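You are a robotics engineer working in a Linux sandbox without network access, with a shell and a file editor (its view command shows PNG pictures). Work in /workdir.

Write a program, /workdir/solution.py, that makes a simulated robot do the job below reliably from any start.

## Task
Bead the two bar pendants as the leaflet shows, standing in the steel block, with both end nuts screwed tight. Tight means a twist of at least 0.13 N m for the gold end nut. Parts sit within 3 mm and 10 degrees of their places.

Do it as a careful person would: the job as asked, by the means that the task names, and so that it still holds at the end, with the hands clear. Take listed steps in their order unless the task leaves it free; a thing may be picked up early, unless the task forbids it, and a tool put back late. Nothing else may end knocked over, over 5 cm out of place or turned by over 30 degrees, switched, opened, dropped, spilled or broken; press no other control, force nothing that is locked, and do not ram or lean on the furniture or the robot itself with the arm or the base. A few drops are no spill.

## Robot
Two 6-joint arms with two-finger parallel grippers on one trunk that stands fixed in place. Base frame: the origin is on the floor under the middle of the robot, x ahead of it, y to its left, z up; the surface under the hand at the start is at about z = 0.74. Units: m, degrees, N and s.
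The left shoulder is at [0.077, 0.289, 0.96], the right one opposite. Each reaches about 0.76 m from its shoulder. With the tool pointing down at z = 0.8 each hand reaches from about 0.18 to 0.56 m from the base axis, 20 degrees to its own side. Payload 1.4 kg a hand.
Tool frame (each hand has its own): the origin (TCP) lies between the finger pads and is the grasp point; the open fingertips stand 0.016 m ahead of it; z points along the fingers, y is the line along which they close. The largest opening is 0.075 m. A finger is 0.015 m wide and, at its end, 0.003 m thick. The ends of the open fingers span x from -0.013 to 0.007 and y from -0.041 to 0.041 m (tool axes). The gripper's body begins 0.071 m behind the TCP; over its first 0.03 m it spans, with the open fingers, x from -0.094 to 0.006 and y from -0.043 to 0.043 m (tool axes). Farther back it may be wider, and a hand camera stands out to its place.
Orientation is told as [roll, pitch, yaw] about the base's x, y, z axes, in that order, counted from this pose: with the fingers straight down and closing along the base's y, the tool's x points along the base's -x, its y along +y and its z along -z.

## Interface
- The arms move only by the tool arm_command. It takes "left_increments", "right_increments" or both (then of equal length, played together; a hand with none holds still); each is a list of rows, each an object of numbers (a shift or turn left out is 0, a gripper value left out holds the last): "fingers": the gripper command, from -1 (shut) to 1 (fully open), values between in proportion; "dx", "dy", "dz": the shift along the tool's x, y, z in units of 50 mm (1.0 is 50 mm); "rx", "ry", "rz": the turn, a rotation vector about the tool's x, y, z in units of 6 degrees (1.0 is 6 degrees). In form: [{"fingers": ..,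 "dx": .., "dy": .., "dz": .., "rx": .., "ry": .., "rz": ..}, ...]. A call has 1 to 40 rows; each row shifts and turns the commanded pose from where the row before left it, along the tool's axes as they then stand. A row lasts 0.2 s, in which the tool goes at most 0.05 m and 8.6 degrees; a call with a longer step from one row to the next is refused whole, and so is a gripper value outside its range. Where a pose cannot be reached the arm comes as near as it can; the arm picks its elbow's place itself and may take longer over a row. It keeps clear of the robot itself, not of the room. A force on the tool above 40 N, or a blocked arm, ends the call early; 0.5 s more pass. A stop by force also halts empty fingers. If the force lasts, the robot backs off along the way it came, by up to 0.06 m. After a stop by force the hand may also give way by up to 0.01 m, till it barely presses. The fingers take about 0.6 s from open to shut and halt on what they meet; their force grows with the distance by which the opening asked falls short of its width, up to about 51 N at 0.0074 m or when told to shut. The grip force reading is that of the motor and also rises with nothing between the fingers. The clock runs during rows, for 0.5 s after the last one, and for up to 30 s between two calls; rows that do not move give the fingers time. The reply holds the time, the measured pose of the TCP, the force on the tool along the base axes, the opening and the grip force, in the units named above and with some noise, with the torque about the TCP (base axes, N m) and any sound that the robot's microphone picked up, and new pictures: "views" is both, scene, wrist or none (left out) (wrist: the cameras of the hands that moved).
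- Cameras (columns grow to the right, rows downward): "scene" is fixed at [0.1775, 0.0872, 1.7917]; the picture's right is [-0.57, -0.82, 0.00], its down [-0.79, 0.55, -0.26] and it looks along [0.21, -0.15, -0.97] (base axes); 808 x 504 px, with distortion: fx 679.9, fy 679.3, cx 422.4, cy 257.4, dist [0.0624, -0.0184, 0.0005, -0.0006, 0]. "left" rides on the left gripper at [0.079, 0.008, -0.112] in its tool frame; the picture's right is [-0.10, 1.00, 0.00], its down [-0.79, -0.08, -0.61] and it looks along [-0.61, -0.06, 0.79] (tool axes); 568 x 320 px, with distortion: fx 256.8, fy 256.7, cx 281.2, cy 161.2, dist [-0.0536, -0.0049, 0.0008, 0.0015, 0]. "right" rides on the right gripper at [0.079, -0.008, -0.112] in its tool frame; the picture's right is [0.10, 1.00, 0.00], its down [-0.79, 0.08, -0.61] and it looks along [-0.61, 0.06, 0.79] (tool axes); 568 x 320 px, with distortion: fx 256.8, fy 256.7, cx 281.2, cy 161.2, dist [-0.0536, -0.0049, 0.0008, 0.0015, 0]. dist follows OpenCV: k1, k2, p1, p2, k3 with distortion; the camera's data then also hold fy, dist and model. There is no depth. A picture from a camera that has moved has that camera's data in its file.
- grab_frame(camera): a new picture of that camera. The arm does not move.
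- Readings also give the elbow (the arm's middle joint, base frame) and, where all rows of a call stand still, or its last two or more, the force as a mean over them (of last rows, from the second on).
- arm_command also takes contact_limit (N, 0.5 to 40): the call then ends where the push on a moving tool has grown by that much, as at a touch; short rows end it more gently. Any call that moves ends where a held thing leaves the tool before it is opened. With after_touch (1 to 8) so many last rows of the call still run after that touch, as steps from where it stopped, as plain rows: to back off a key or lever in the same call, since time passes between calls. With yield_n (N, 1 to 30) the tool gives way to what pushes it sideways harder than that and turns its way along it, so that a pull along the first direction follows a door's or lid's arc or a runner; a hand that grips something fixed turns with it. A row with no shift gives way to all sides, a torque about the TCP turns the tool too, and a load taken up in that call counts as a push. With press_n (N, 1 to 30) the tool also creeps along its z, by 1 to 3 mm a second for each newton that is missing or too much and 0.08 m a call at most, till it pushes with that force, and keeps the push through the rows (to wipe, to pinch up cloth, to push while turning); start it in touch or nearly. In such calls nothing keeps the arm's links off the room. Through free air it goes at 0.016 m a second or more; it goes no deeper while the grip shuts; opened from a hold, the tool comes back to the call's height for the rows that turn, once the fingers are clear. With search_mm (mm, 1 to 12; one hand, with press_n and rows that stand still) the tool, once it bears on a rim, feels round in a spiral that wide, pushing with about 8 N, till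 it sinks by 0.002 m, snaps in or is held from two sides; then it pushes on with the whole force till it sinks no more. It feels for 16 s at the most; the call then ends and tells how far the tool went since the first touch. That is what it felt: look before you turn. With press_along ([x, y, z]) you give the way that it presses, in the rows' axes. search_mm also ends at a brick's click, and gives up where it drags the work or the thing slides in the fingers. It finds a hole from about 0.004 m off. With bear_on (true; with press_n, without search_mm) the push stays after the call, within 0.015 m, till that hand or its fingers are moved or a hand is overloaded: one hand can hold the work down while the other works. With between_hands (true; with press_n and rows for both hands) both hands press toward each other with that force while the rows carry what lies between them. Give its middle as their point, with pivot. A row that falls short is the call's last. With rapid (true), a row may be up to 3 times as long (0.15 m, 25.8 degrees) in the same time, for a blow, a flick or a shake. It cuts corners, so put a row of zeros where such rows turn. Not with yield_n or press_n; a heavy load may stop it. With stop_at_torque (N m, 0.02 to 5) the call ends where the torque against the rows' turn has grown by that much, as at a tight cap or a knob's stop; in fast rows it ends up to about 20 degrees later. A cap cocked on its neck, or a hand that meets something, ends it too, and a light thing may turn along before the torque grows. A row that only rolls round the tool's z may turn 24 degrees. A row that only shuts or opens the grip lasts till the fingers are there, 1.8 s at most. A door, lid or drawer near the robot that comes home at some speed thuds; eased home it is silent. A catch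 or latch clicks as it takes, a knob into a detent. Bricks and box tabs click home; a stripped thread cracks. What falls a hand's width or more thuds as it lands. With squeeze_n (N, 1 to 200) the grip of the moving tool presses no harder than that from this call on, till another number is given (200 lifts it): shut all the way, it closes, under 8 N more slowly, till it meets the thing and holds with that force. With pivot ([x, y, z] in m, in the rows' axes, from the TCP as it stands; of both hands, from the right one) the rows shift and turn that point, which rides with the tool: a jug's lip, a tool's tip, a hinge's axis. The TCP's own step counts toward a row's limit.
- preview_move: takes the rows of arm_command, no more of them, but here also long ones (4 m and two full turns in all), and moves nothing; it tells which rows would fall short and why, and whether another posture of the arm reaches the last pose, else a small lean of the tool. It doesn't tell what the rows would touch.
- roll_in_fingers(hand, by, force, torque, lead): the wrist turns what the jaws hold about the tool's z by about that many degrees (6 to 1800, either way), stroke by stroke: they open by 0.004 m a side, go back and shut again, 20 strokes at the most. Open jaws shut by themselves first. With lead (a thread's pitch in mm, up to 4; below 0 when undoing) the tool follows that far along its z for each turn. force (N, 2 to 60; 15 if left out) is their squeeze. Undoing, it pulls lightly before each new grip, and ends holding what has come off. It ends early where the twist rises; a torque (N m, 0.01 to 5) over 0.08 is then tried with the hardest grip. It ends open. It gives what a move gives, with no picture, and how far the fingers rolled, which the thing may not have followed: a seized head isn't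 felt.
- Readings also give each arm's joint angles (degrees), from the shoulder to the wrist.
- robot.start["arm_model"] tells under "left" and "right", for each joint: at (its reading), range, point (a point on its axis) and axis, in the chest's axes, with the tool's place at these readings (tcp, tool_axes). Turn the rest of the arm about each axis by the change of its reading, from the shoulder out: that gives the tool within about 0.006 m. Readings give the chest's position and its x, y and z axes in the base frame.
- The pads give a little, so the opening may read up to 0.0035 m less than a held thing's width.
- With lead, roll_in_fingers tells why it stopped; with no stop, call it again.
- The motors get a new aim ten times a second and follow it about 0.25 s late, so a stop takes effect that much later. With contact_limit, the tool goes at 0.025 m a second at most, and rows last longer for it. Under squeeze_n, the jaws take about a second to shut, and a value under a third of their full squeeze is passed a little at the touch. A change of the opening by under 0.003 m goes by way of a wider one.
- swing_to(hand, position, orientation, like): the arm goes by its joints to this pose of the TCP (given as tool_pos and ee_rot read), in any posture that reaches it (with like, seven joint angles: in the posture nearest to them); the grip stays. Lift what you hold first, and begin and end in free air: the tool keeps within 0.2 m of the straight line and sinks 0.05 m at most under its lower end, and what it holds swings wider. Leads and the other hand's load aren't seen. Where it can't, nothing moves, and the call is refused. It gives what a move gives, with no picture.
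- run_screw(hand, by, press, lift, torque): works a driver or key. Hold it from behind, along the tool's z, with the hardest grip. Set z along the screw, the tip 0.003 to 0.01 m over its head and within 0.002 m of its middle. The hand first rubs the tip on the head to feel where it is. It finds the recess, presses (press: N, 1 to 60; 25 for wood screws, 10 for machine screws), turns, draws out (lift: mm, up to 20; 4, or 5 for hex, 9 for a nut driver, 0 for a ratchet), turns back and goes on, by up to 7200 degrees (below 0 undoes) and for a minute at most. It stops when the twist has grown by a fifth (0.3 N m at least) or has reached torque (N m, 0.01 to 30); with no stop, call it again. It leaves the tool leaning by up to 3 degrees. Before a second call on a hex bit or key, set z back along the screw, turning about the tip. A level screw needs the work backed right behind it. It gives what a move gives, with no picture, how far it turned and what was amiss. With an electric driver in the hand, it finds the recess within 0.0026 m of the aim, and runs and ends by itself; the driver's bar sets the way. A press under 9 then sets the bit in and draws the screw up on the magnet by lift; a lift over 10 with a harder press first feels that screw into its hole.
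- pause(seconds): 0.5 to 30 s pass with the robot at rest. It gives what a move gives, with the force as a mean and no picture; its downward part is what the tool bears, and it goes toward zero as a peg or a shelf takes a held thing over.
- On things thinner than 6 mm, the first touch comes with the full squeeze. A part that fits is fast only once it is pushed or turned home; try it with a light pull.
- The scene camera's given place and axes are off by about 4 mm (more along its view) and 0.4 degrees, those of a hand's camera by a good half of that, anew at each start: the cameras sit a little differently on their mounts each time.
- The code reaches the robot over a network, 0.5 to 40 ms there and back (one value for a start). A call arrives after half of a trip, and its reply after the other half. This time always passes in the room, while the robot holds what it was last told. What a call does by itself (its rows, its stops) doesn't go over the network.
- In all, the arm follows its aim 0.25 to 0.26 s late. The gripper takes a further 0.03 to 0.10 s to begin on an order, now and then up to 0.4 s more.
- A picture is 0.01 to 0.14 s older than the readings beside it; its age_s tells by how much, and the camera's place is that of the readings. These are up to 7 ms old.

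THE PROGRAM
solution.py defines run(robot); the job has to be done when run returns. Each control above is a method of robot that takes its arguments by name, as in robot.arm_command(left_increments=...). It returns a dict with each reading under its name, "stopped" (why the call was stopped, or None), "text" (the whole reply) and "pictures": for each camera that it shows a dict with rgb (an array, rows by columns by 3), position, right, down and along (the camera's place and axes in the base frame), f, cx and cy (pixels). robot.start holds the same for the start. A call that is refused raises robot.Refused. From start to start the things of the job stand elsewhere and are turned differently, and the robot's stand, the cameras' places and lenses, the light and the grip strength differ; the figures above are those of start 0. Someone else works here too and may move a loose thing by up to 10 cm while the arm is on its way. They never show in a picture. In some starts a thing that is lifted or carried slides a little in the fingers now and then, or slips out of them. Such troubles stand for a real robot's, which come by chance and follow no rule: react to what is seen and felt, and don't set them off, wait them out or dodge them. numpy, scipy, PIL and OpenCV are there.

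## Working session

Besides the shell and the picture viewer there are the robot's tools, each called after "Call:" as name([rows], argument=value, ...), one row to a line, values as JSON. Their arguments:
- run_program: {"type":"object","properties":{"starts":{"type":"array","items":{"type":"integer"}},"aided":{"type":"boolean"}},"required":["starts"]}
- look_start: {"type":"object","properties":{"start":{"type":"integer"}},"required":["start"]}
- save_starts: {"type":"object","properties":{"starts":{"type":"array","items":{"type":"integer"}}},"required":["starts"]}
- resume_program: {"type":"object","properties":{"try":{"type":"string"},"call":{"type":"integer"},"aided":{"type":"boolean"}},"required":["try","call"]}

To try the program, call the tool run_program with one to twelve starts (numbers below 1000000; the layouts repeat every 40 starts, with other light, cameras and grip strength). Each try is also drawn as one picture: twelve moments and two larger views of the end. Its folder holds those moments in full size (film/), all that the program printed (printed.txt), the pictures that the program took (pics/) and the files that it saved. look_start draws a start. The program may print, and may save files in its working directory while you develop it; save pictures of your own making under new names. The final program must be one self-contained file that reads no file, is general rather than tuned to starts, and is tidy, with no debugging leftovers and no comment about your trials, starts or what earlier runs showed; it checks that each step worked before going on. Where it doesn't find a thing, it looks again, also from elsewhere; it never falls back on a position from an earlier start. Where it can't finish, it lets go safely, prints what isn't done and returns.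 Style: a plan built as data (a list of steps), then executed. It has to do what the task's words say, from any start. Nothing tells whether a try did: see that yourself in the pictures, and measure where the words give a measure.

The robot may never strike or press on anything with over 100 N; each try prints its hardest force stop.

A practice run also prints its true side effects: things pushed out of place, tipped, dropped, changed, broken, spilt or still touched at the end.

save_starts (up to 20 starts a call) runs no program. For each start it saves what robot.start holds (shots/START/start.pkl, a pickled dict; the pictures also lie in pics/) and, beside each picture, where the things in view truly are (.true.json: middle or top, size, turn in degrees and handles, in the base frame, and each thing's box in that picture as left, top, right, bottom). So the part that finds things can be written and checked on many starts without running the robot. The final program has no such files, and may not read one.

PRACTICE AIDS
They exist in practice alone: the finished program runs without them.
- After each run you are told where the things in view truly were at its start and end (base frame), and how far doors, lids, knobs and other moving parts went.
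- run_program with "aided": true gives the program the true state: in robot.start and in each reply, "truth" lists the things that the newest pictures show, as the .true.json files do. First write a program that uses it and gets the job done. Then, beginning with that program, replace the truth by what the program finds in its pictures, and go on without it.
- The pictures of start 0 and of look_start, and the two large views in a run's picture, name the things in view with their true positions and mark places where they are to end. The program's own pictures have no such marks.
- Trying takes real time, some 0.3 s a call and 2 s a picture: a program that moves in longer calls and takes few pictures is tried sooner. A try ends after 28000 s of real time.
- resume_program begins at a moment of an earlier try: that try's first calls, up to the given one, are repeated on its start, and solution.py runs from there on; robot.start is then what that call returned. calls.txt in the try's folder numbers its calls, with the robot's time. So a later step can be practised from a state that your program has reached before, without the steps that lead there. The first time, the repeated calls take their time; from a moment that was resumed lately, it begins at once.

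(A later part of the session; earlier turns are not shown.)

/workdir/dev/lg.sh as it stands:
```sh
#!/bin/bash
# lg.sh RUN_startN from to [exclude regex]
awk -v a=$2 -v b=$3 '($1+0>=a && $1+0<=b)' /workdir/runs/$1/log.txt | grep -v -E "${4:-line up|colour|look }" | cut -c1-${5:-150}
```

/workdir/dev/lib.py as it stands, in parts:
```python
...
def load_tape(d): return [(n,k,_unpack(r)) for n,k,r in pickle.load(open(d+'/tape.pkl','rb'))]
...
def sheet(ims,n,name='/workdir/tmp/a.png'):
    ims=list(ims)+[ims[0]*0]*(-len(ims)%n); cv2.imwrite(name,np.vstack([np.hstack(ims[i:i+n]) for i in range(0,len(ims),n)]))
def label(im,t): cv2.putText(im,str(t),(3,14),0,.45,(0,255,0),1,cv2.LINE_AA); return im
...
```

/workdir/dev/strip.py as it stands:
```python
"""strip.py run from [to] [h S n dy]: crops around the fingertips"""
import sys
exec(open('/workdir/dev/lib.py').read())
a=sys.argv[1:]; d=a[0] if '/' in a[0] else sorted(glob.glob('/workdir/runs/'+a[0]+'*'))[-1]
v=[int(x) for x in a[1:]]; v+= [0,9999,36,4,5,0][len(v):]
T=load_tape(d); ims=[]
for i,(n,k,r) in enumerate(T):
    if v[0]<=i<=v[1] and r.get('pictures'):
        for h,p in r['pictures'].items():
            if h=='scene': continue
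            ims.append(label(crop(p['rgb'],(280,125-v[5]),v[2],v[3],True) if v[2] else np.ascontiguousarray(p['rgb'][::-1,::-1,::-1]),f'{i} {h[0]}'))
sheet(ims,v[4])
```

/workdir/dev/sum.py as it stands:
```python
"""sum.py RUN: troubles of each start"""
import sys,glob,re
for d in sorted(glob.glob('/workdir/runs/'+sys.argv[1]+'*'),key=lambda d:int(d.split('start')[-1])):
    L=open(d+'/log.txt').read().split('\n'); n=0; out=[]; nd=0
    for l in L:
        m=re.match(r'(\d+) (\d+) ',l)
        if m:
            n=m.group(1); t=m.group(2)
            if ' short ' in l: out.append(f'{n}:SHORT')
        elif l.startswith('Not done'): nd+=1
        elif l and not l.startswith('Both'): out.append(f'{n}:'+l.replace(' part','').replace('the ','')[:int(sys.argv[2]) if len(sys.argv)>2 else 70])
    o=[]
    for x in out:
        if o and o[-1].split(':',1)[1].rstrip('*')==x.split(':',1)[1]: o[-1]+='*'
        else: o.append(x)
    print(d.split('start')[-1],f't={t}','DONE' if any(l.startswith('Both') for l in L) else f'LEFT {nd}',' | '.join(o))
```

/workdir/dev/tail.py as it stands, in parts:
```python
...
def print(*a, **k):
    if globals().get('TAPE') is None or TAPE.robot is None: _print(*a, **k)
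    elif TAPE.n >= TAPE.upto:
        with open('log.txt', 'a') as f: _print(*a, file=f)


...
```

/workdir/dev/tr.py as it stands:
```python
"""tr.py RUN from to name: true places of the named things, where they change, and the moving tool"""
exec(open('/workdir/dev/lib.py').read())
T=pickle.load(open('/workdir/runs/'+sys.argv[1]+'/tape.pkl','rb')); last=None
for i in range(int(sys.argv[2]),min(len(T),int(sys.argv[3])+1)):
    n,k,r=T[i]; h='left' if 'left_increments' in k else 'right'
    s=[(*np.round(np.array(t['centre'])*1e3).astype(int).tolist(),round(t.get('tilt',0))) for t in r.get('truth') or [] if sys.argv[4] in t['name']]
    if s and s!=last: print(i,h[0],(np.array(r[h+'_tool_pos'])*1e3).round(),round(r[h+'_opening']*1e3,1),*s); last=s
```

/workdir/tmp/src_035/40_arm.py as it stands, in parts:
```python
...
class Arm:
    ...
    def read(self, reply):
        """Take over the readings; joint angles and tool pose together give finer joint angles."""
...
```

Call:
run_program(starts=[320,329,332,337,341,346,349,353,359,336,340,342], aided=true)

```text
start 320: the program ran to its end; ended at 1116 s after 638 calls; force stops 0; side effects: none; picture: runs/035_start320/film.png
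truly, at the start (base frame, m): gold pendant bar middle [0.525, -0.17, 0.79], turned -90.0 degrees; red bead middle [0.317, -0.056, 0.746], turned 160.0 degrees; white bead middle [0.613, -0.058, 0.746], turned 157.0 degrees; black bead middle [0.569, 0.19, 0.756], turned -10.0 degrees; white bead middle [0.319, 0.063, 0.746], turned -89.0 degrees; gold pendant bar middle [0.525, -0.23, 0.79], turned -90.0 degrees; green bead middle [0.381, 0.014, 0.756], turned -43.0 degrees; blue bead middle [0.396, -0.035, 0.756], turned 72.0 degrees; yellow bead middle [0.618, 0.28, 0.746], turned 27.0 degrees; blue bead middle [0.406, -0.088, 0.756], turned -42.0 degrees; gold end nut middle [0.424, -0.139, 0.758], turned -21.0 degrees; gold end nut middle [0.597, -0.272, 0.748], turned 168.0 degrees; purple bead middle [0.42, 0.222, 0.756], turned -90.0 degrees; steel beading block middle [0.485, 0.0, 0.763], turned -90.0 degrees; pink bead middle [0.475, 0.27, 0.756], turned -90.0 degrees; grey beading board middle [0.475, 0.0, 0.752], turned -90.0 degrees
truly, at the end (base frame, m): gold pendant bar middle [0.485, 0.035, 0.802], turned -95.0 degrees; red bead middle [0.485, 0.035, 0.791], turned 142.0 degrees; white bead middle [0.485, 0.035, 0.826], turned 156.0 degrees; black bead middle [0.485, 0.035, 0.814], turned -31.0 degrees; white bead middle [0.485, 0.035, 0.802], turned -81.0 degrees; gold pendant bar middle [0.485, -0.035, 0.802], turned -95.0 degrees; green bead middle [0.485, -0.035, 0.791], turned -65.0 degrees; blue bead middle [0.485, -0.035, 0.802], turned 82.0 degrees; yellow bead middle [0.485, -0.035, 0.814], turned -23.0 degrees; blue bead middle [0.485, -0.035, 0.826], turned -84.0 degrees; gold end nut middle [0.485, 0.035, 0.84], turned -51.0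 degrees; gold end nut middle [0.485, -0.035, 0.84], turned 125.0 degrees; purple bead middle [0.42, 0.222, 0.756], turned -90.0 degrees; pink bead middle [0.475, 0.27, 0.756], turned -90.0 degrees
calls 638 pictures 105

start 329: the program ran to its end; ended at 471 s after 230 calls; force stops 0; side effects: none; picture: runs/035_start329/film.png
truly, at the start (base frame, m): gold pendant bar middle [0.425, -0.27, 0.79], turned -90.0 degrees; red bead middle [0.244, 0.242, 0.746], turned 9.0 degrees; white bead middle [0.519, -0.016, 0.746], turned 40.0 degrees; black bead middle [0.284, -0.012, 0.756], turned 148.0 degrees; white bead middle [0.24, -0.172, 0.746], turned -10.0 degrees; gold pendant bar middle [0.425, -0.33, 0.79], turned -90.0 degrees; green bead middle [0.444, 0.262, 0.746], turned 10.0 degrees; blue bead middle [0.447, 0.003, 0.756], turned -150.0 degrees; yellow bead middle [0.284, 0.258, 0.746], turned -83.0 degrees; blue bead middle [0.285, -0.166, 0.756], turned 147.0 degrees; gold end nut middle [0.335, -0.27, 0.758], turned -90.0 degrees; gold end nut middle [0.468, -0.407, 0.758], turned -39.0 degrees; purple bead middle [0.32, 0.122, 0.756], turned -90.0 degrees; pink bead middle [0.375, 0.17, 0.756], turned -90.0 degrees; steel beading block middle [0.385, -0.1, 0.763], turned -90.0 degrees; grey beading board middle [0.375, -0.1, 0.752], turned -90.0 degrees
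truly, at the end (base frame, m): red bead middle [0.244, 0.242, 0.746], turned 9.0 degrees; black bead middle [0.284, -0.012, 0.756], turned 148.0 degrees; white bead middle [0.24, -0.172, 0.746], turned -10.0 degrees; gold pendant bar middle [0.384, -0.135, 0.802], turned -90.0 degrees; green bead middle [0.444, 0.262, 0.746], turned 10.0 degrees; yellow bead middle [0.284, 0.258, 0.746], turned -83.0 degrees; gold end nut middle [0.335, -0.27, 0.758], turned -90.0 degrees; gold end nut middle [0.468, -0.407, 0.758], turned -39.0 degrees; pink bead middle [0.375, 0.17, 0.756], turned -90.0 degrees; yellow polishing cloth middle [0.54, 0.427, 0.757]; steel beading block middle [0.385, -0.1, 0.763], turned -90.0 degrees; grey beading board middle [0.375, -0.1, 0.752], turned -90.0 degrees; teal display cloth middle [0.555, -0.635, 0.766]
calls 230 pictures 79

start 332: the program ran to its end; ended at 933 s after 478 calls; force stops 0; side effects: none; picture: runs/035_start332/film.png
truly, at the start (base frame, m): gold pendant bar middle [0.475, -0.12, 0.79], turned -90.0 degrees; red bead middle [0.532, 0.347, 0.756], turned 10.0 degrees; white bead middle [0.523, 0.182, 0.756], turned -32.0 degrees; black bead middle [0.531, 0.307, 0.756], turned -122.0 degrees; white bead middle [0.506, 0.071, 0.756], turned -9.0 degrees; gold pendant bar middle [0.475, -0.18, 0.79], turned -90.0 degrees; green bead middle [0.276, 0.119, 0.746], turned -171.0 degrees; blue bead middle [0.339, 0.041, 0.756], turned 28.0 degrees; yellow bead middle [0.365, 0.406, 0.746], turned 76.0 degrees; blue bead middle [0.587, 0.226, 0.746], turned 9.0 degrees; gold end nut middle [0.497, -0.066, 0.758], turned 162.0 degrees; gold end nut middle [0.556, -0.189, 0.748], turned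 -17.0 degrees; purple bead middle [0.37, 0.272, 0.756], turned -90.0 degrees; pink bead middle [0.425, 0.32, 0.756], turned -90.0 degrees; steel beading block middle [0.435, 0.05, 0.763], turned -90.0 degrees; grey beading board middle [0.425, 0.05, 0.752], turned -90.0 degrees
truly, at the end (base frame, m): white bead middle [0.435, 0.084, 0.802], turned -55.0 degrees; black bead middle [0.435, 0.085, 0.814], turned -155.0 degrees; white bead middle [0.435, 0.085, 0.826], turned -8.0 degrees; gold pendant bar middle [0.435, 0.015, 0.802], turned -95.0 degrees; green bead middle [0.435, 0.014, 0.791], turned -155.0 degrees; blue bead middle [0.435, 0.015, 0.826], turned 27.0 degrees; yellow bead middle [0.435, 0.015, 0.814], turned 18.0 degrees; blue bead middle [0.435, 0.015, 0.802], turned -32.0 degrees; gold end nut middle [0.435, 0.085, 0.84], turned 135.0 degrees; gold end nut middle [0.435, 0.015, 0.84], turned -61.0 degrees; purple bead middle [0.37, 0.272, 0.756], turned -90.0 degrees; pink bead middle [0.425, 0.32, 0.756], turned -90.0 degrees; teal display cloth middle [0.605, -0.485, 0.766]; yellow polishing cloth middle [0.59, 0.577, 0.757]
calls 478 pictures 97

start 337: the program ran to its end; ended at 1103 s after 579 calls; force stops 0; side effects: none; picture: runs/035_start337/film.png
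truly, at the start (base frame, m): gold pendant bar middle [0.475, -0.22, 0.79], turned -90.0 degrees; red bead middle [0.493, 0.007, 0.756], turned 172.0 degrees; white bead middle [0.572, -0.022, 0.746], turned 102.0 degrees; black bead middle [0.262, 0.065, 0.746], turned -96.0 degrees; white bead middle [0.495, 0.151, 0.756], turned -70.0 degrees; gold pendant bar middle [0.475, -0.28, 0.79], turned -90.0 degrees; green bead middle [0.564, 0.023, 0.746], turned 71.0 degrees; blue bead middle [0.265, -0.132, 0.746], turned -65.0 degrees; yellow bead middle [0.567, 0.196, 0.746], turned 58.0 degrees; blue bead middle [0.367, -0.128, 0.756], turned 17.0 degrees; gold end nut middle [0.426, -0.178, 0.758], turned 3.0 degrees; gold end nut middle [0.412, -0.303, 0.758], turned 89.0 degrees; purple bead middle [0.37, 0.172, 0.756], turned -90.0 degrees; steel beading block middle [0.435, -0.05, 0.763], turned -90.0 degrees; grey beading board middle [0.425, -0.05, 0.752], turned -90.0 degrees; pink bead middle [0.425, 0.22, 0.756], turned -90.0 degrees
truly, at the end (base frame, m): gold pendant bar middle [0.435, -0.015, 0.802], turned -95.0 degrees; red bead middle [0.435, -0.015, 0.791], turned 139.0 degrees; white bead middle [0.435, -0.015, 0.826], turned 89.0 degrees; black bead middle [0.435, -0.015, 0.814], turned -67.0 degrees; white bead middle [0.435, -0.015, 0.802], turned -102.0 degrees; gold pendant bar middle [0.435, -0.085, 0.802], turned -95.0 degrees; green bead middle [0.434, -0.085, 0.791], turned 18.0 degrees; blue bead middle [0.435, -0.085, 0.826], turned -37.0 degrees; yellow bead middle [0.435, -0.085, 0.814], turned 13.0 degrees; blue bead middle [0.435, -0.085, 0.802], turned 18.0 degrees; gold end nut middle [0.435, -0.015, 0.84], turned -28.0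 degrees; gold end nut middle [0.435, -0.085, 0.84], turned 45.0 degrees
calls 579 pictures 117

start 341: the program ran to its end; ended at 936 s after 471 calls; force stops 0; side effects: none; picture: runs/035_start341/film.png
truly, at the start (base frame, m): gold pendant bar middle [0.475, -0.17, 0.79], turned -90.0 degrees; red bead middle [0.344, 0.083, 0.756], turned 153.0 degrees; white bead middle [0.518, 0.2, 0.756], turned -95.0 degrees; black bead middle [0.505, 0.146, 0.756], turned 41.0 degrees; white bead middle [0.362, -0.124, 0.756], turned 101.0 degrees; gold pendant bar middle [0.475, -0.23, 0.79], turned -90.0 degrees; green bead middle [0.519, 0.077, 0.756], turned 66.0 degrees; blue bead middle [0.504, 0.03, 0.756], turned -15.0 degrees; yellow bead middle [0.381, 0.124, 0.756], turned -169.0 degrees; blue bead middle [0.601, 0.263, 0.746], turned -43.0 degrees; gold end nut middle [0.53, -0.141, 0.758], turned 78.0 degrees; gold end nut middle [0.481, -0.29, 0.758], turned 131.0 degrees; purple bead middle [0.37, 0.222, 0.756], turned -90.0 degrees; pink bead middle [0.425, 0.27, 0.756], turned -90.0 degrees; steel beading block middle [0.435, 0.0, 0.763], turned -90.0 degrees; grey beading board middle [0.425, 0.0, 0.752], turned -90.0 degrees
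truly, at the end (base frame, m): gold pendant bar middle [0.435, 0.035, 0.802], turned -95.0 degrees; red bead middle [0.435, 0.035, 0.791], turned 128.0 degrees; white bead middle [0.435, 0.035, 0.802], turned -118.0 degrees; black bead middle [0.435, 0.035, 0.814], turned 16.0 degrees; white bead middle [0.435, 0.034, 0.826], turned 105.0 degrees; gold pendant bar middle [0.435, -0.035, 0.802], turned -95.0 degrees; green bead middle [0.434, -0.035, 0.791], turned 43.0 degrees; blue bead middle [0.435, -0.035, 0.826], turned -110.0 degrees; yellow bead middle [0.435, -0.035, 0.814], turned 115.0 degrees; blue bead middle [0.435, -0.035, 0.802], turned -93.0 degrees; gold end nut middle [0.435, 0.035, 0.84], turned 50.0 degrees; gold end nut middle [0.435, -0.035, 0.84], turned 89.0 degrees; purple bead middle [0.37, 0.222, 0.756], turned -90.0 degrees; pink bead middle [0.425, 0.27, 0.756], turned -90.0 degrees; yellow polishing cloth middle [0.59, 0.527, 0.757]; teal display cloth middle [0.605, -0.535, 0.766]
calls 471 pictures 102

start 346: the program ran to its end; ended at 894 s after 463 calls; force stops 0; side effects: none; picture: runs/035_start346/film.png
truly, at the start (base frame, m): gold pendant bar middle [0.475, -0.17, 0.79], turned -90.0 degrees; red bead middle [0.459, -0.107, 0.756], turned -162.0 degrees; white bead middle [0.598, 0.286, 0.746], turned -87.0 degrees; black bead middle [0.55, 0.123, 0.746], turned 108.0 degrees; white bead middle [0.365, 0.28, 0.756], turned -150.0 degrees; gold pendant bar middle [0.475, -0.23, 0.79], turned -90.0 degrees; green bead middle [0.548, 0.223, 0.746], turned 172.0 degrees; blue bead middle [0.37, -0.015, 0.756], turned -73.0 degrees; yellow bead middle [0.282, -0.002, 0.746], turned -41.0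 degrees; blue bead middle [0.436, 0.234, 0.756], turned 59.0 degrees; gold end nut middle [0.385, -0.17, 0.758], turned -90.0 degrees; gold end nut middle [0.555, -0.244, 0.748], turned 149.0 degrees; purple bead middle [0.37, 0.222, 0.756], turned -90.0 degrees; pink bead middle [0.425, 0.27, 0.756], turned -90.0 degrees; steel beading block middle [0.435, 0.0, 0.763], turned -90.0 degrees; grey beading board middle [0.425, 0.0, 0.752], turned -90.0 degrees
truly, at the end (base frame, m): gold pendant bar middle [0.435, 0.035, 0.802], turned -95.0 degrees; red bead middle [0.435, 0.034, 0.791], turned -160.0 degrees; white bead middle [0.435, 0.035, 0.802], turned -126.0 degrees; black bead middle [0.435, 0.035, 0.814], turned 71.0 degrees; white bead middle [0.435, 0.035, 0.826], turned -130.0 degrees; gold pendant bar middle [0.435, -0.035, 0.802], turned -95.0 degrees; green bead middle [0.434, -0.035, 0.791], turned 121.0 degrees; blue bead middle [0.435, -0.035, 0.826], turned -73.0 degrees; yellow bead middle [0.435, -0.035, 0.814], turned -27.0 degrees; blue bead middle [0.435, -0.035, 0.802], turned -6.0 degrees; gold end nut middle [0.435, 0.035, 0.84], turned -102.0 degrees; gold end nut middle [0.435, -0.035, 0.84], turned 126.0 degrees; purple bead middle [0.37, 0.222, 0.756], turned -90.0 degrees; pink bead middle [0.425, 0.27, 0.756], turned -90.0 degrees; yellow polishing cloth middle [0.59, 0.527, 0.757]; teal display cloth middle [0.605, -0.535, 0.766]
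calls 463 pictures 103

start 349: the program ran to its end; ended at 884 s after 444 calls; force stops 0; side effects: none; picture: runs/035_start349/film.png
truly, at the start (base frame, m): gold pendant bar middle [0.475, -0.32, 0.79], turned -90.0 degrees; red bead middle [0.471, 0.08, 0.756], turned -16.0 degrees; white bead middle [0.361, -0.21, 0.756], turned 94.0 degrees; black bead middle [0.32, 0.051, 0.756], turned -34.0 degrees; white bead middle [0.562, -0.224, 0.746], turned -15.0 degrees; gold pendant bar middle [0.475, -0.38, 0.79], turned -90.0 degrees; green bead middle [0.378, -0.115, 0.756], turned 30.0 degrees; blue bead middle [0.385, -0.258, 0.756], turned -138.0 degrees; yellow bead middle [0.32, -0.273, 0.756], turned 14.0 degrees; blue bead middle [0.272, -0.057, 0.746], turned 2.0 degrees; gold end nut middle [0.385, -0.32, 0.758], turned -90.0 degrees; gold end nut middle [0.385, -0.38, 0.758], turned -90.0 degrees; purple bead middle [0.37, 0.072, 0.756], turned -90.0 degrees; pink bead middle [0.425, 0.12, 0.756], turned -90.0 degrees; steel beading block middle [0.435, -0.15, 0.763], turned -90.0 degrees; grey beading board middle [0.425, -0.15, 0.752], turned -90.0 degrees
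truly, at the end (base frame, m): gold pendant bar middle [0.435, -0.115, 0.802], turned -95.0 degrees; red bead middle [0.435, -0.115, 0.791], turned -27.0 degrees; white bead middle [0.435, -0.115, 0.802], turned 101.0 degrees; black bead middle [0.435, -0.115, 0.814], turned -73.0 degrees; white bead middle [0.435, -0.115, 0.826], turned 7.0 degrees; gold pendant bar middle [0.435, -0.185, 0.802], turned -95.0 degrees; green bead middle [0.434, -0.185, 0.791], turned 9.0 degrees; blue bead middle [0.434, -0.185, 0.826], turned -140.0 degrees; yellow bead middle [0.434, -0.185, 0.814], turned 12.0 degrees; blue bead middle [0.434, -0.185, 0.802], turned -44.0 degrees; gold end nut middle [0.435, -0.115, 0.84], turned -96.0 degrees; gold end nut middle [0.435, -0.185, 0.84], turned -113.0 degrees; pink bead middle [0.425, 0.12, 0.756], turned -90.0 degrees; yellow polishing cloth middle [0.59, 0.377, 0.757]; steel beading block middle [0.435, -0.15, 0.763], turned -90.0 degrees; grey beading board middle [0.425, -0.15, 0.752], turned -90.0 degrees
calls 444 pictures 95

start 353: the program ran to its end; ended at 989 s after 460 calls; force stops 0; side effects: none; picture: runs/035_start353/film.png
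truly, at the start (base frame, m): gold pendant bar middle [0.425, -0.17, 0.79], turned -90.0 degrees; red bead middle [0.463, -0.09, 0.756], turned 108.0 degrees; white bead middle [0.329, 0.341, 0.746], turned -66.0 degrees; black bead middle [0.323, 0.162, 0.756], turned -31.0 degrees; white bead middle [0.381, 0.325, 0.746], turned -137.0 degrees; gold pendant bar middle [0.425, -0.23, 0.79], turned -90.0 degrees; green bead middle [0.528, -0.01, 0.746], turned 161.0 degrees; blue bead middle [0.296, -0.1, 0.756], turned -66.0 degrees; yellow bead middle [0.426, 0.379, 0.746], turned -157.0 degrees; blue bead middle [0.322, -0.053, 0.756], turned -55.0 degrees; gold end nut middle [0.431, -0.098, 0.758], turned -15.0 degrees; gold end nut middle [0.41, -0.288, 0.758], turned -47.0 degrees; purple bead middle [0.32, 0.222, 0.756], turned -90.0 degrees; steel beading block middle [0.385, 0.0, 0.763], turned -90.0 degrees; pink bead middle [0.375, 0.27, 0.756], turned -90.0 degrees; grey beading board middle [0.375, 0.0, 0.752], turned -90.0 degrees
truly, at the end (base frame, m): gold pendant bar middle [0.385, 0.035, 0.802], turned -95.0 degrees; red bead middle [0.385, 0.035, 0.791], turned 124.0 degrees; white bead middle [0.385, 0.035, 0.802], turned -121.0 degrees; black bead middle [0.385, 0.035, 0.814], turned -16.0 degrees; white bead middle [0.385, 0.035, 0.826], turned 91.0 degrees; gold pendant bar middle [0.385, -0.035, 0.802], turned -95.0 degrees; green bead middle [0.385, -0.035, 0.791], turned 142.0 degrees; blue bead middle [0.385, -0.035, 0.826], turned -56.0 degrees; yellow bead middle [0.385, -0.035, 0.814], turned 159.0 degrees; blue bead middle [0.385, -0.035, 0.802], turned -42.0 degrees; gold end nut middle [0.385, 0.035, 0.84], turned -28.0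 degrees; gold end nut middle [0.385, -0.035, 0.84], turned -109.0 degrees; pink bead middle [0.375, 0.27, 0.756], turned -90.0 degrees; purple bead middle [0.32, 0.222, 0.756], turned -90.0 degrees; teal display cloth middle [0.555, -0.535, 0.766]; yellow polishing cloth middle [0.54, 0.527, 0.757]
calls 460 pictures 117

start 359: the program ran to its end; ended at 879 s after 416 calls; force stops 0; side effects: none; picture: runs/035_start359/film.png
truly, at the start (base frame, m): gold pendant bar middle [0.425, -0.12, 0.79], turned -90.0 degrees; red bead middle [0.456, 0.313, 0.756], turned -5.0 degrees; white bead middle [0.514, 0.128, 0.746], turned -123.0 degrees; black bead middle [0.515, 0.21, 0.746], turned 154.0 degrees; white bead middle [0.326, 0.199, 0.756], turned -95.0 degrees; gold pendant bar middle [0.425, -0.18, 0.79], turned -90.0 degrees; green bead middle [0.437, 0.156, 0.756], turned 53.0 degrees; blue bead middle [0.289, -0.112, 0.756], turned -33.0 degrees; yellow bead middle [0.289, 0.071, 0.756], turned -71.0 degrees; blue bead middle [0.462, -0.025, 0.756], turned 0.0 degrees; gold end nut middle [0.361, -0.079, 0.758], turned -32.0 degrees; gold end nut middle [0.464, -0.252, 0.758], turned 74.0 degrees; purple bead middle [0.32, 0.272, 0.756], turned -90.0 degrees; pink bead middle [0.375, 0.32, 0.756], turned -90.0 degrees; steel beading block middle [0.385, 0.05, 0.763], turned -90.0 degrees; grey beading board middle [0.375, 0.05, 0.752], turned -90.0 degrees
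truly, at the end (base frame, m): gold pendant bar middle [0.385, 0.085, 0.802], turned -95.0 degrees; red bead middle [0.385, 0.085, 0.791], turned -42.0 degrees; white bead middle [0.385, 0.085, 0.826], turned -158.0 degrees; black bead middle [0.385, 0.085, 0.814], turned 118.0 degrees; white bead middle [0.385, 0.085, 0.802], turned -117.0 degrees; gold pendant bar middle [0.385, 0.015, 0.802], turned -95.0 degrees; green bead middle [0.384, 0.015, 0.791], turned 24.0 degrees; blue bead middle [0.384, 0.015, 0.826], turned -19.0 degrees; yellow bead middle [0.385, 0.015, 0.814], turned -69.0 degrees; blue bead middle [0.384, 0.015, 0.802], turned 8.0 degrees; gold end nut middle [0.385, 0.085, 0.84], turned -55.0 degrees; gold end nut middle [0.385, 0.015, 0.84], turned 51.0 degrees; purple bead middle [0.32, 0.272, 0.756], turned -90.0 degrees; pink bead middle [0.375, 0.32, 0.756], turned -90.0 degrees; teal display cloth middle [0.555, -0.485, 0.766]; yellow polishing cloth middle [0.54, 0.577, 0.757]
calls 416 pictures 94

start 336: the program ran to its end; ended at 1296 s after 649 calls; force stops 0; side effects: none; picture: runs/035_start336/film.png
truly, at the start (base frame, m): gold pendant bar middle [0.375, -0.27, 0.79], turned -90.0 degrees; red bead middle [0.192, -0.049, 0.746], turned -145.0 degrees; white bead middle [0.243, -0.034, 0.756], turned 63.0 degrees; black bead middle [0.184, 0.148, 0.746], turned 86.0 degrees; white bead middle [0.278, -0.239, 0.756], turned -13.0 degrees; gold pendant bar middle [0.375, -0.33, 0.79], turned -90.0 degrees; green bead middle [0.411, 0.084, 0.756], turned 6.0 degrees; blue bead middle [0.498, 0.012, 0.746], turned -95.0 degrees; yellow bead middle [0.432, 0.05, 0.756], turned 2.0 degrees; blue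 bead middle [0.198, -0.189, 0.746], turned 81.0 degrees; gold end nut middle [0.346, -0.192, 0.758], turned -31.0 degrees; gold end nut middle [0.338, -0.418, 0.746], turned -180.0 degrees; purple bead middle [0.27, 0.122, 0.756], turned -90.0 degrees; pink bead middle [0.325, 0.17, 0.756], turned -90.0 degrees; steel beading block middle [0.335, -0.1, 0.763], turned -90.0 degrees; grey beading board middle [0.325, -0.1, 0.752], turned -90.0 degrees
truly, at the end (base frame, m): gold pendant bar middle [0.335, -0.065, 0.802], turned -95.0 degrees; red bead middle [0.335, -0.065, 0.791], turned -146.0 degrees; white bead middle [0.335, -0.065, 0.802], turned 13.0 degrees; black bead middle [0.335, -0.065, 0.814], turned 29.0 degrees; white bead middle [0.335, -0.065, 0.826], turned 5.0 degrees; gold pendant bar middle [0.335, -0.135, 0.802], turned -95.0 degrees; green bead middle [0.335, -0.135, 0.791], turned -12.0 degrees; blue bead middle [0.335, -0.135, 0.802], turned -99.0 degrees; yellow bead middle [0.335, -0.135, 0.814], turned -33.0 degrees; blue bead middle [0.335, -0.135, 0.826], turned 125.0 degrees; gold end nut middle [0.335, -0.065, 0.84], turned -103.0 degrees; gold end nut middle [0.335, -0.135, 0.84], turned -45.0 degrees; yellow polishing cloth middle [0.49, 0.427, 0.757]; purple bead middle [0.27, 0.122, 0.756], turned -90.0 degrees; steel beading block middle [0.335, -0.1, 0.763], turned -90.0 degrees; grey beading board middle [0.325, -0.1, 0.752], turned -90.0 degrees
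calls 649 pictures 158

start 340: the program ran to its end; ended at 828 s after 398 calls; force stops 0; side effects: none; picture: runs/035_start340/film.png
truly, at the start (base frame, m): gold pendant bar middle [0.425, -0.12, 0.79], turned -90.0 degrees; red bead middle [0.317, -0.023, 0.756], turned -1.0 degrees; white bead middle [0.542, 0.116, 0.747], turned 88.0 degrees; black bead middle [0.222, 0.281, 0.746], turned 127.0 degrees; white bead middle [0.276, 0.294, 0.756], turned 31.0 degrees; gold pendant bar middle [0.425, -0.18, 0.79], turned -90.0 degrees; green bead middle [0.467, 0.26, 0.756], turned -147.0 degrees; blue bead middle [0.342, -0.086, 0.756], turned 129.0 degrees; yellow bead middle [0.211, -0.109, 0.746], turned -108.0 degrees; blue bead middle [0.244, -0.046, 0.746], turned -12.0 degrees; gold end nut middle [0.484, -0.097, 0.758], turned -22.0 degrees; gold end nut middle [0.424, -0.28, 0.747], turned -10.0 degrees; purple bead middle [0.32, 0.272, 0.756], turned -90.0 degrees; pink bead middle [0.375, 0.32, 0.756], turned -90.0 degrees; steel beading block middle [0.385, 0.05, 0.763], turned -90.0 degrees; grey beading board middle [0.375, 0.05, 0.752], turned -90.0 degrees
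truly, at the end (base frame, m): gold pendant bar middle [0.385, 0.085, 0.802], turned -88.0 degrees; red bead middle [0.385, 0.085, 0.791], turned 3.0 degrees; white bead middle [0.542, 0.116, 0.747], turned 88.0 degrees; black bead middle [0.384, 0.085, 0.814], turned 123.0 degrees; white bead middle [0.385, 0.085, 0.803], turned 55.0 degrees; gold pendant bar middle [0.385, 0.015, 0.802], turned -90.0 degrees; green bead middle [0.385, 0.015, 0.791], turned 174.0 degrees; blue bead middle [0.342, -0.086, 0.756], turned 129.0 degrees; yellow bead middle [0.211, -0.109, 0.746], turned -108.0 degrees; blue bead middle [0.385, 0.015, 0.803], turned -59.0 degrees; gold end nut middle [0.484, -0.097, 0.758], turned -22.0 degrees; gold end nut middle [0.424, -0.28, 0.747], turned -10.0 degrees; purple bead middle [0.32, 0.272, 0.756], turned -90.0 degrees; pink bead middle [0.375, 0.32, 0.756], turned -90.0 degrees; teal display cloth middle [0.555, -0.485, 0.766]; yellow polishing cloth middle [0.54, 0.577, 0.757]
calls 398 pictures 149

start 342: the program ran to its end; ended at 1000 s after 472 calls; force stops 0; side effects: none; picture: runs/035_start342/film.png
truly, at the start (base frame, m): gold pendant bar middle [0.375, -0.27, 0.79], turned -90.0 degrees; red bead middle [0.482, 0.16, 0.746], turned -168.0 degrees; white bead middle [0.289, -0.003, 0.756], turned -74.0 degrees; black bead middle [0.478, 0.126, 0.746], turned -158.0 degrees; white bead middle [0.482, -0.033, 0.746], turned 116.0 degrees; gold pendant bar middle [0.375, -0.33, 0.79], turned -90.0 degrees; green bead middle [0.252, 0.052, 0.756], turned -92.0 degrees; blue bead middle [0.467, -0.277, 0.746], turned 106.0 degrees; yellow bead middle [0.372, -0.01, 0.756], turned 126.0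 degrees; blue bead middle [0.429, -0.094, 0.756], turned 110.0 degrees; gold end nut middle [0.424, -0.252, 0.758], turned 176.0 degrees; gold end nut middle [0.341, -0.378, 0.758], turned 112.0 degrees; purple bead middle [0.27, 0.122, 0.756], turned -90.0 degrees; steel beading block middle [0.335, -0.1, 0.763], turned -90.0 degrees; pink bead middle [0.325, 0.17, 0.756], turned -90.0 degrees; grey beading board middle [0.325, -0.1, 0.752], turned -90.0 degrees
truly, at the end (base frame, m): gold pendant bar middle [0.335, -0.065, 0.802], turned -95.0 degrees; red bead middle [0.335, -0.065, 0.791], turned 135.0 degrees; white bead middle [0.335, -0.065, 0.802], turned -73.0 degrees; black bead middle [0.335, -0.065, 0.814], turned 144.0 degrees; white bead middle [0.335, -0.065, 0.826], turned 117.0 degrees; gold pendant bar middle [0.335, -0.135, 0.802], turned -95.0 degrees; green bead middle [0.334, -0.135, 0.791], turned -82.0 degrees; blue bead middle [0.334, -0.135, 0.826], turned 149.0 degrees; yellow bead middle [0.334, -0.135, 0.814], turned 96.0 degrees; blue bead middle [0.334, -0.135, 0.802], turned 97.0 degrees; gold end nut middle [0.335, -0.065, 0.84], turned 174.0 degrees; gold end nut middle [0.335, -0.135, 0.84], turned 90.0 degrees; yellow polishing cloth middle [0.49, 0.427, 0.757]; steel beading block middle [0.335, -0.1, 0.763], turned -90.0 degrees; grey beading board middle [0.325, -0.1, 0.752], turned -90.0 degrees; teal display cloth middle [0.505, -0.635, 0.766]
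calls 472 pictures 121
```

```bash
cd /workdir; sed -i 's/^    m=re.match(r.(\\d+) (\\d+) .,l)/&/' dev/sum.py; python3 dev/sum.py 035 | cut -c1-900; grep -c EXCEPTION runs/035*/log.txt | grep -v ":0"; grep -n '!!!!' runs/035*/log.txt | cut -c1-160
```

```text
320 t=1107 DONE 
329 t=452 LEFT 12 66:SHORT | 66:string red (left): right arm was stopped on its way | 95:SHORT | 95:string red (left): right arm was stopped on its way | 124:SHORT | 124:string red (left): right arm was stopped on its way | 157:SHORT | 157:string red (left): right arm was stopped on its way | 186:SHORT | 186:string red (left): right arm was stopped on its way | 215:SHORT | 215:string red (left): right arm was stopped on its way
332 t=922 DONE 
336 t=1288 DONE 69:string red (left): red is not where it was seen**
337 t=1094 DONE 97:string green (right): green is not where it was seen | 292:string white (left): no white was found
340 t=818 LEFT 7 183:string black (left): black is not where it was seen | 206:SHORT | 206:string black (left): right arm was stopped on its way | 263:string yellow (right): yellow is not where it was seen*****
341 t=927 DONE 
342 t=992 DONE 170:string yellow (right): yellow is not where it was seen | 213:string white (left): white is not where it was seen
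346 t=884 DONE 
349 t=875 DONE 
353 t=978 DONE 98:string green (right): green bead went down beside bar
359 t=870 DONE 
```

```bash
cd /workdir; sh dev/lg.sh 035_start329 0 135 'look|line up|lower|parts|survey' 170 | head -70; python3 dev/tr.py 035_start329 15 230 'pendant bar' | tail -40
```

```text
0 0 ===== seat bar left 0
6 11 board [ 0.36 -0.11  0.    0.36 -0.03  0.    0.36 -0.15  0.    0.37 -0.1  -0.05  0.37 -0.14 -0.05] [0.97 0.   0.   0.97 0.97]
6 11 board at [ 371.32 -103.84    0.  ]
22 53 bars 0.36 0.34
22 53 grip bar [ 421.32 -274.14  768.7 ] right [-0. 21.] [ 1.36  0.   14.54] True
23 61 sighted bar [0.36 0.03 0.  ] 0.57 [ 421.68 -274.11  768.7 ]
26 66 touch 0.8
27 66 seen at -0.4
27 66 sighted bar [0.83 0.06 0.  ] 0.51 [ 422.52 -274.05  768.7 ]
27 66 off [1.08 0.19 0.34]
28 68 shut 13.0
29 70 hold [ 0.05 -0.   15.03] [-0.23  0.    0.09] 0.44
30 74 hold [-0.07 -0.   15.07] [-0.12  0.    0.04] 0.47
36 80     down [ 0.05  0.08 -1.43] [ 0.01  0.86 -0.04  0.03  0.01  0.02]
37 84   slid [ 1.71 -0.53 -2.58]
38 86   upright [ 1.64 -0.38 -9.26]
40 87 seated [ 1.45 -0.36 -0.63]
43 91 rod [ 0.6  -0.33  0.  ] 0.44
43 91 ===== seat bar right 0
43 91 grip bar [ 421.32 -334.14  768.7 ] right [-0. 21.] [ 1.36  0.   14.54] True
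44 95 sighted bar [0.37 0.02 0.  ] 0.56 [ 421.69 -334.11  768.7 ]
49 101 touch 0.3
50 102 seen at -0.2
50 102 sighted bar [ 0.64 -0.08  0.  ] 0.54 [ 422.32 -334.19  768.7 ]
50 102 off [ 0.13 -0.71  0.14]
51 104 shut 12.7
52 105 hold [ 0.78  0.25 14.78] [-0.47  0.25  0.18] 0.46
53 109 hold [ 0.78  0.25 14.78] [ 0.  0. -0.] 0.48
57 114     down [-0.13 -0.4  -2.16] [-0.18  0.68  0.04  0.23  0.06 -0.  ]
58 117   slid [ 1.21  0.47 -2.38]
59 119   upright [ 1.18 -0.03 -8.5 ]
60 120 seated [ 0.54 -0.16 -0.52]
65 126 rod [ 0.6  -0.33  0.  ] 0.52
65 126 ===== string red left 0
65 126 grip red [239.82 238.66 746.  ] right [90. 25.] [ 1.18  0.   13.22] True
66 131 short ['right hand out of reach, approached as far as the arm can: row 21 (row 21: the arm would meet the other arm; short by 0.009 m and 0.0 degrees)']
string red (left): the right arm was stopped on its way
69 133 ===== string red left 1
92 177 bars 0.14 0.12
92 177 grip red [239.82 237.66 746.  ] right [90. 25.] [ 1.18  0.   13.22] True
95 194 short ['right hand out of reach, approached as far as the arm can: row 28 (row 28: the arm would meet the other arm; short by 0.011 m and 0.0 degrees)']
string red (left): the right arm was stopped on its way
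98 196 ===== string red left 2
121 240 bars 0.12 0.08
121 240 grip red [239.82 238.66 746.  ] right [90. 25.] [ 1.18  0.   13.22] True
124 257 short ['right hand out of reach, approached as far as the arm can: row 28 (row 28: the arm would meet the other arm; short by 0.009 m and 0.0 degrees)']
string red (left): the right arm was stopped on its way
127 259 ===== string red left 3
string red (left): the right arm was stopped on its way
string red (left): the right arm was stopped on its way
string red (left): the right arm was stopped on its way
Not done: string red (left)
Not done: string green (right)
Not done: string white (left)
Not done: string blue (right)
Not done: string black (left)
Not done: string yellow (right)
Not done: string white (left)
Not done: string blue (right)
Not done: cap nut (left)
Not done: tighten nut (left)
Not done: cap nut (right)
Not done: tighten nut (right)
15 l [387. 228. 908.] 74.7 (425, -270, 790, 0) (425, -330, 790, 0)
29 r [ 420. -271.  798.] 13.0 (424, -270, 809, 0) (425, -330, 790, 0)
30 r [374. -66. 816.] 13.0 (376, -63, 828, 14) (425, -330, 790, 0)
31 r [378. -63. 817.] 13.0 (379, -60, 828, 14) (425, -330, 790, 0)
32 r [381. -60. 818.] 13.0 (383, -56, 829, 14) (425, -330, 790, 0)
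33 r [379. -63. 808.] 13.0 (380, -58, 819, 14) (425, -330, 790, 0)
34 r [378. -64. 808.] 13.0 (379, -59, 819, 14) (425, -330, 790, 0)
36 r [376. -66. 802.] 13.0 (378, -61, 813, 14) (425, -330, 790, 0)
37 r [376. -62. 801.] 13.0 (378, -59, 812, 14) (425, -330, 790, 0)
38 r [380. -67. 795.] 13.0 (384, -65, 805, 1) (425, -330, 790, 0)
39 r [380. -68. 791.] 13.0 (384, -65, 802, 1) (425, -330, 790, 0)
42 r [380. -69. 792.] 25.0 (384, -65, 802, 0) (425, -330, 790, 0)
52 r [ 422. -330.  798.] 12.7 (384, -65, 802, 0) (424, -329, 809, 0)
53 r [ 375. -141.  813.] 12.6 (384, -65, 802, 0) (377, -142, 826, 13)
54 r [ 382. -136.  817.] 12.6 (384, -65, 802, 0) (383, -137, 829, 15)
55 r [ 378. -139.  805.] 12.6 (384, -65, 802, 0) (379, -139, 818, 14)
56 r [ 379. -138.  806.] 12.6 (384, -65, 802, 0) (380, -138, 818, 14)
57 r [ 377. -138.  800.] 12.6 (384, -65, 802, 0) (379, -139, 812, 13)
58 r [ 377. -141.  800.] 12.6 (384, -65, 802, 0) (379, -141, 812, 13)
59 r [ 381. -137.  795.] 12.6 (384, -65, 802, 0) (384, -136, 806, 0)
60 r [ 380. -136.  791.] 12.6 (384, -65, 802, 0) (384, -135, 802, 0)
```

```bash
cd /workdir; sh dev/lg.sh 035_start340 180 400 'look|line up|lower|hold|rod|over|touch|seen at|bars' 210 | head -75; python3 dev/tr.py 035_start340 170 400 'black' | head -5;python3 dev/tr.py 035_start340 0 400 'yellow bead' | head
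```

```text
182 315 on bar blue [-0.5  0.   0. ] 0.97
182 315 ===== string black left 0
182 315 grip black [217.28 276.39 746.  ] right [105.  38.] [ 1.72  0.   13.38] False
183 321 sighted black [  7.88 -14.77   0.  ] 0.08 [225.15 261.62 746.  ]
183 321 ===== string black left 1
203 366 survey blue:0.98/4.8 black:0.86/5.0 yellow:0.75/4.8 pink:0.71/5.0 purple:0.68/4.6 nut:0.66/4.5 nut:0.53/3.2 white:0.37/1.6
203 366 parts blue[333. -86.] black[222. 227.] yellow[ 203. -107.] pink[366. 318.] purple[311. 270.] nut[476. -97.] nut[ 417. -279.] white[534. 116.]
203 366 grip black [221.78 226.89 746.  ] right [90. 25.] [ 1.18  0.   13.22] True
206 382 short ["right hand out of reach, approached as far as the arm can: row 31 (row 31: the arm would meet the robot's body; short by 0.006 m and 0.0 degrees)"]
207 382 ===== string black left 2
225 428 survey blue:0.97/4.8 black:0.87/4.7 purple:0.86/4.9 pink:0.80/4.7 yellow:0.78/5.0 nut:0.67/4.7 nut:0.46/2.6 white:0.38/1.8
225 428 parts blue[334. -86.] black[222. 228.] purple[311. 272.] pink[366. 320.] yellow[ 202. -107.] nut[476. -97.] nut[ 417. -277.] white[535. 116.]
225 428 grip black [222.28 227.89 746.  ] left [-30. -15.] [-0.72  0.   12.7 ] False
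226 436 sighted black [-0.28 -0.92  0.  ] 0.76 [222.   226.97 746.  ]
226 436 colour black [ 0.06 -0.03 -0.3 ] 1.9
226 436 resting 2.13 1.57
232 443 sighted black [-0.07 -0.27  0.  ] 0.69 [221.93 226.7  746.  ]
232 443 off [2.01 0.69 1.36]
233 445 shut 13.3
234 447 put down [396.99 161.62 756.18] [-22. -15.] 2
237 453 landed [-2.97  1.92 -0.64] 1.0734155017975002
239 455 grip black [394.02 163.54 756.  ] left [-15.  21.] [ 1.    0.   13.07] True
240 459 sighted black [-0.46  1.37  0.  ] 1.02 [393.55 164.91 756.  ]
240 459 colour black [ 0.11 -0.08 -0.48] 0.2
244 464 sighted black [0.32 0.28 0.  ] 0.81 [393.88 165.19 756.  ]
244 464 off [ 1.38 -0.16  0.67]
245 466 shut 13.1
252 477     down [-0.68  0.23 -4.81] [ 0.01  0.78 -0.04  0.13  0.11 -0.01]
253 479 through [-0.13  0.27  0.  ] 0.59 0.58
256 482 on bar black [-0.9   0.55  0.  ] 1.03
256 482 ===== string yellow right 0
256 482 grip yellow [ 202.28 -107.11  746.  ] right [15. -7.] [-0.34  0.   12.15] False
259 493 sighted yellow [ 0.69 -1.61  0.  ] 0.9 [ 202.97 -108.72  746.  ]
259 493 colour yellow [ 0.13 -0.48 -0.3 ] 0.4
263 498 sighted yellow [ 0.74 -0.39  0.  ] 0.12 [ 203.71 -109.11  746.  ]
263 498 ===== string yellow right 1
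284 541 survey blue:0.97/4.5 purple:0.95/4.4 yellow:0.89/4.9 pink:0.74/5.0 nut:0.62/4.2 nut:0.49/2.8 white:0.41/2.1
284 541 parts blue[334. -86.] purple[311. 273.] yellow[ 202. -108.] pink[367. 321.] nut[476. -97.] nut[ 417. -277.] white[535. 117.]
284 541 grip yellow [ 202.28 -108.11  746.  ] right [15. -7.] [-0.34  0.   12.15] False
287 557 sighted yellow [ 0.48 -0.49  0.  ] 0.96 [ 202.75 -108.6   746.  ]
287 557 colour yellow [ 0.13 -0.46 -0.3 ] 0.2
293 564 sighted yellow [ 2.79 -0.65  0.  ] 0.14 [ 205.54 -109.25  746.  ]
293 564 ===== string yellow right 2
309 604 survey blue:0.90/4.8 pink:0.85/5.0 yellow:0.83/4.8 purple:0.68/4.7 nut:0.65/4.5 nut:0.48/2.7 white:0.38/1.8
309 604 parts blue[333. -86.] pink[367. 320.] yellow[ 202. -108.] purple[311. 272.] nut[476. -97.] nut[ 417. -280.] white[534. 116.]
309 604 grip yellow [ 202.28 -108.11  746.  ] right [15. -7.] [-0.34  0.   12.15] False
312 619 sighted yellow [ 0.19 -0.46  0.  ] 1.0 [ 202.47 -108.57  746.  ]
312 619 colour yellow [ 0.14 -0.45 -0.29] 0.2
316 624 sighted yellow [ 2.78 -0.66  0.  ] 0.15 [ 205.25 -109.24  746.  ]
316 624 ===== string yellow right 3
322 637 board [ 0.38  0.03  0.    0.38  0.07  0.    0.38  0.11  0.    0.39  0.01 -0.05  0.39  0.05 -0.05] [0.97 0.87 0.87 0.   0.97]
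322 637 board at [366.61  50.42   0.  ]
334 675 survey blue:0.98/4.8 yellow:0.77/4.7 purple:0.71/4.9 pink:0.65/4.5 nut:0.64/4.4 nut:0.56/3.6 white:0.36/1.5
334 675 parts blue[333. -86.] yellow[ 202. -108.] purple[310. 271.] pink[364. 319.] nut[476. -97.] nut[ 417. -279.] white[534. 117.]
334 675 grip yellow [ 201.61 -108.08  746.  ] right [15. -7.] [-0.34  0.   12.15] False
335 685 sighted yellow [0.67 0.14 0.  ] 1.01 [ 202.28 -107.94  746.  ]
335 685 colour yellow [ 0.13 -0.42 -0.3 ] 0.1
339 690 sighted yellow [-0.25  4.06  0.  ] 0.12 [ 202.03 -103.88  746.  ]
339 690 ===== string yellow right 4
354 729 survey blue:1.00/4.8 purple:0.88/4.8 yellow:0.83/4.9 pink:0.77/4.7 nut:0.67/4.7 nut:0.45/2.4 white:0.38/1.8
354 729 parts blue[334. -86.] purple[311. 272.] yellow[ 202. -109.] pink[366. 320.] nut[476. -97.] nut[ 417. -279.] white[535. 116.]
354 729 grip yellow [ 202.11 -108.58  746.  ] right [15. -7.] [-0.34  0.   12.15] False
357 744 sighted yellow [0.13 0.73 0.  ] 1.0 [ 202.24 -107.84  746.  ]
357 744 colour yellow [ 0.13 -0.44 -0.29] 0.1
362 750 sighted yellow [1.59 4.55 0.  ] 0.14 [ 203.83 -103.29  746.  ]
362 750 ===== string yellow right 5
383 795 survey blue:0.97/4.7 purple:0.94/4.3 yellow:0.88/4.8 pink:0.70/4.9 nut:0.63/4.3 nut:0.48/2.7 white:0.40/2.0
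383 795 parts blue[333. -86.] purple[311. 272.] yellow[ 202. -108.] pink[366. 321.] nut[476. -97.] nut[ 417. -277.] white[535. 117.]
383 795 grip yellow [ 202.11 -108.08  746.  ] right [15. -7.] [-0.34  0.   12.15] False
386 812 sighted yellow [0.25 0.1  0.  ] 0.99 [ 202.36 -107.97  746.  ]
386 812 colour yellow [ 0.14 -0.46 -0.28] 0.2
390 818 sighted yellow [1.36 4.54 0.  ] 0.12 [ 203.72 -103.43  746.  ]
170 r [241. -46. 760.] 27.1 (222, 281, 746, 0)
183 r [228. 273. 793.] 26.3 (230, 228, 746, 0)
233 l [226. 222. 754.] 13.3 (230, 227, 746, 0)
234 l [227. 221. 773.] 13.3 (231, 227, 765, 0)
235 l [403. 158. 776.] 13.3 (405, 163, 769, 3)
0 r [271. -40. 974.] 74.9 (211, -109, 746, 0)
```

```bash
cd /workdir; python3 dev/strip.py 035_start340 257 293 0 0 3; python3 - <<'EOF'
import cv2,pickle
im=cv2.imread('/workdir/tmp/a.png'); print(im.shape)
EOF
cat > tmp/t.py <<'EOF'
exec(open('/workdir/dev/lib.py').read())
T=load_tape('runs/035_start340'); ims=[]
for n in (259,263,287,293):
    for h,p in T[n][2]['pictures'].items(): ims.append(label(np.ascontiguousarray(p['rgb'][::-1,::-1,::-1]),f'{n} {h}'))
sheet(ims,2)
EOF
python3 tmp/t.py; sh dev/lg.sh 035_start340 256 263 'xxxx' 150
```

```text
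(1600, 1704, 3)
256 482 look l True 338/357
256 482 on bar black [-0.9   0.55  0.  ] 1.03
256 482 ===== string yellow right 0
256 482 grip yellow [ 202.28 -107.11  746.  ] right [15. -7.] [-0.34  0.   12.15] False
259 493 look r True 242/245
259 493 sighted yellow [ 0.69 -1.61  0.  ] 0.9 [ 202.97 -108.72  746.  ]
259 493 colour yellow [ 0.13 -0.48 -0.3 ] 0.4
260 495     line up [-4.56 -0.34] [ 0.1   0.61  0.4  -0.67  0.09 -0.08]
261 496     line up [ 0.18 -0.44] [ 0.08  0.03 -0.2  -0.39 -0.02 -0.05]
262 497     lower [6.66 3.84] [1.53 0.7 ]
262 497 touch 1.2
263 498 look r True 223/235
263 498 seen at -0.6
263 498 sighted yellow [ 0.74 -0.39  0.  ] 0.12 [ 203.71 -109.11  746.  ]
263 498 ===== string yellow right 1
```

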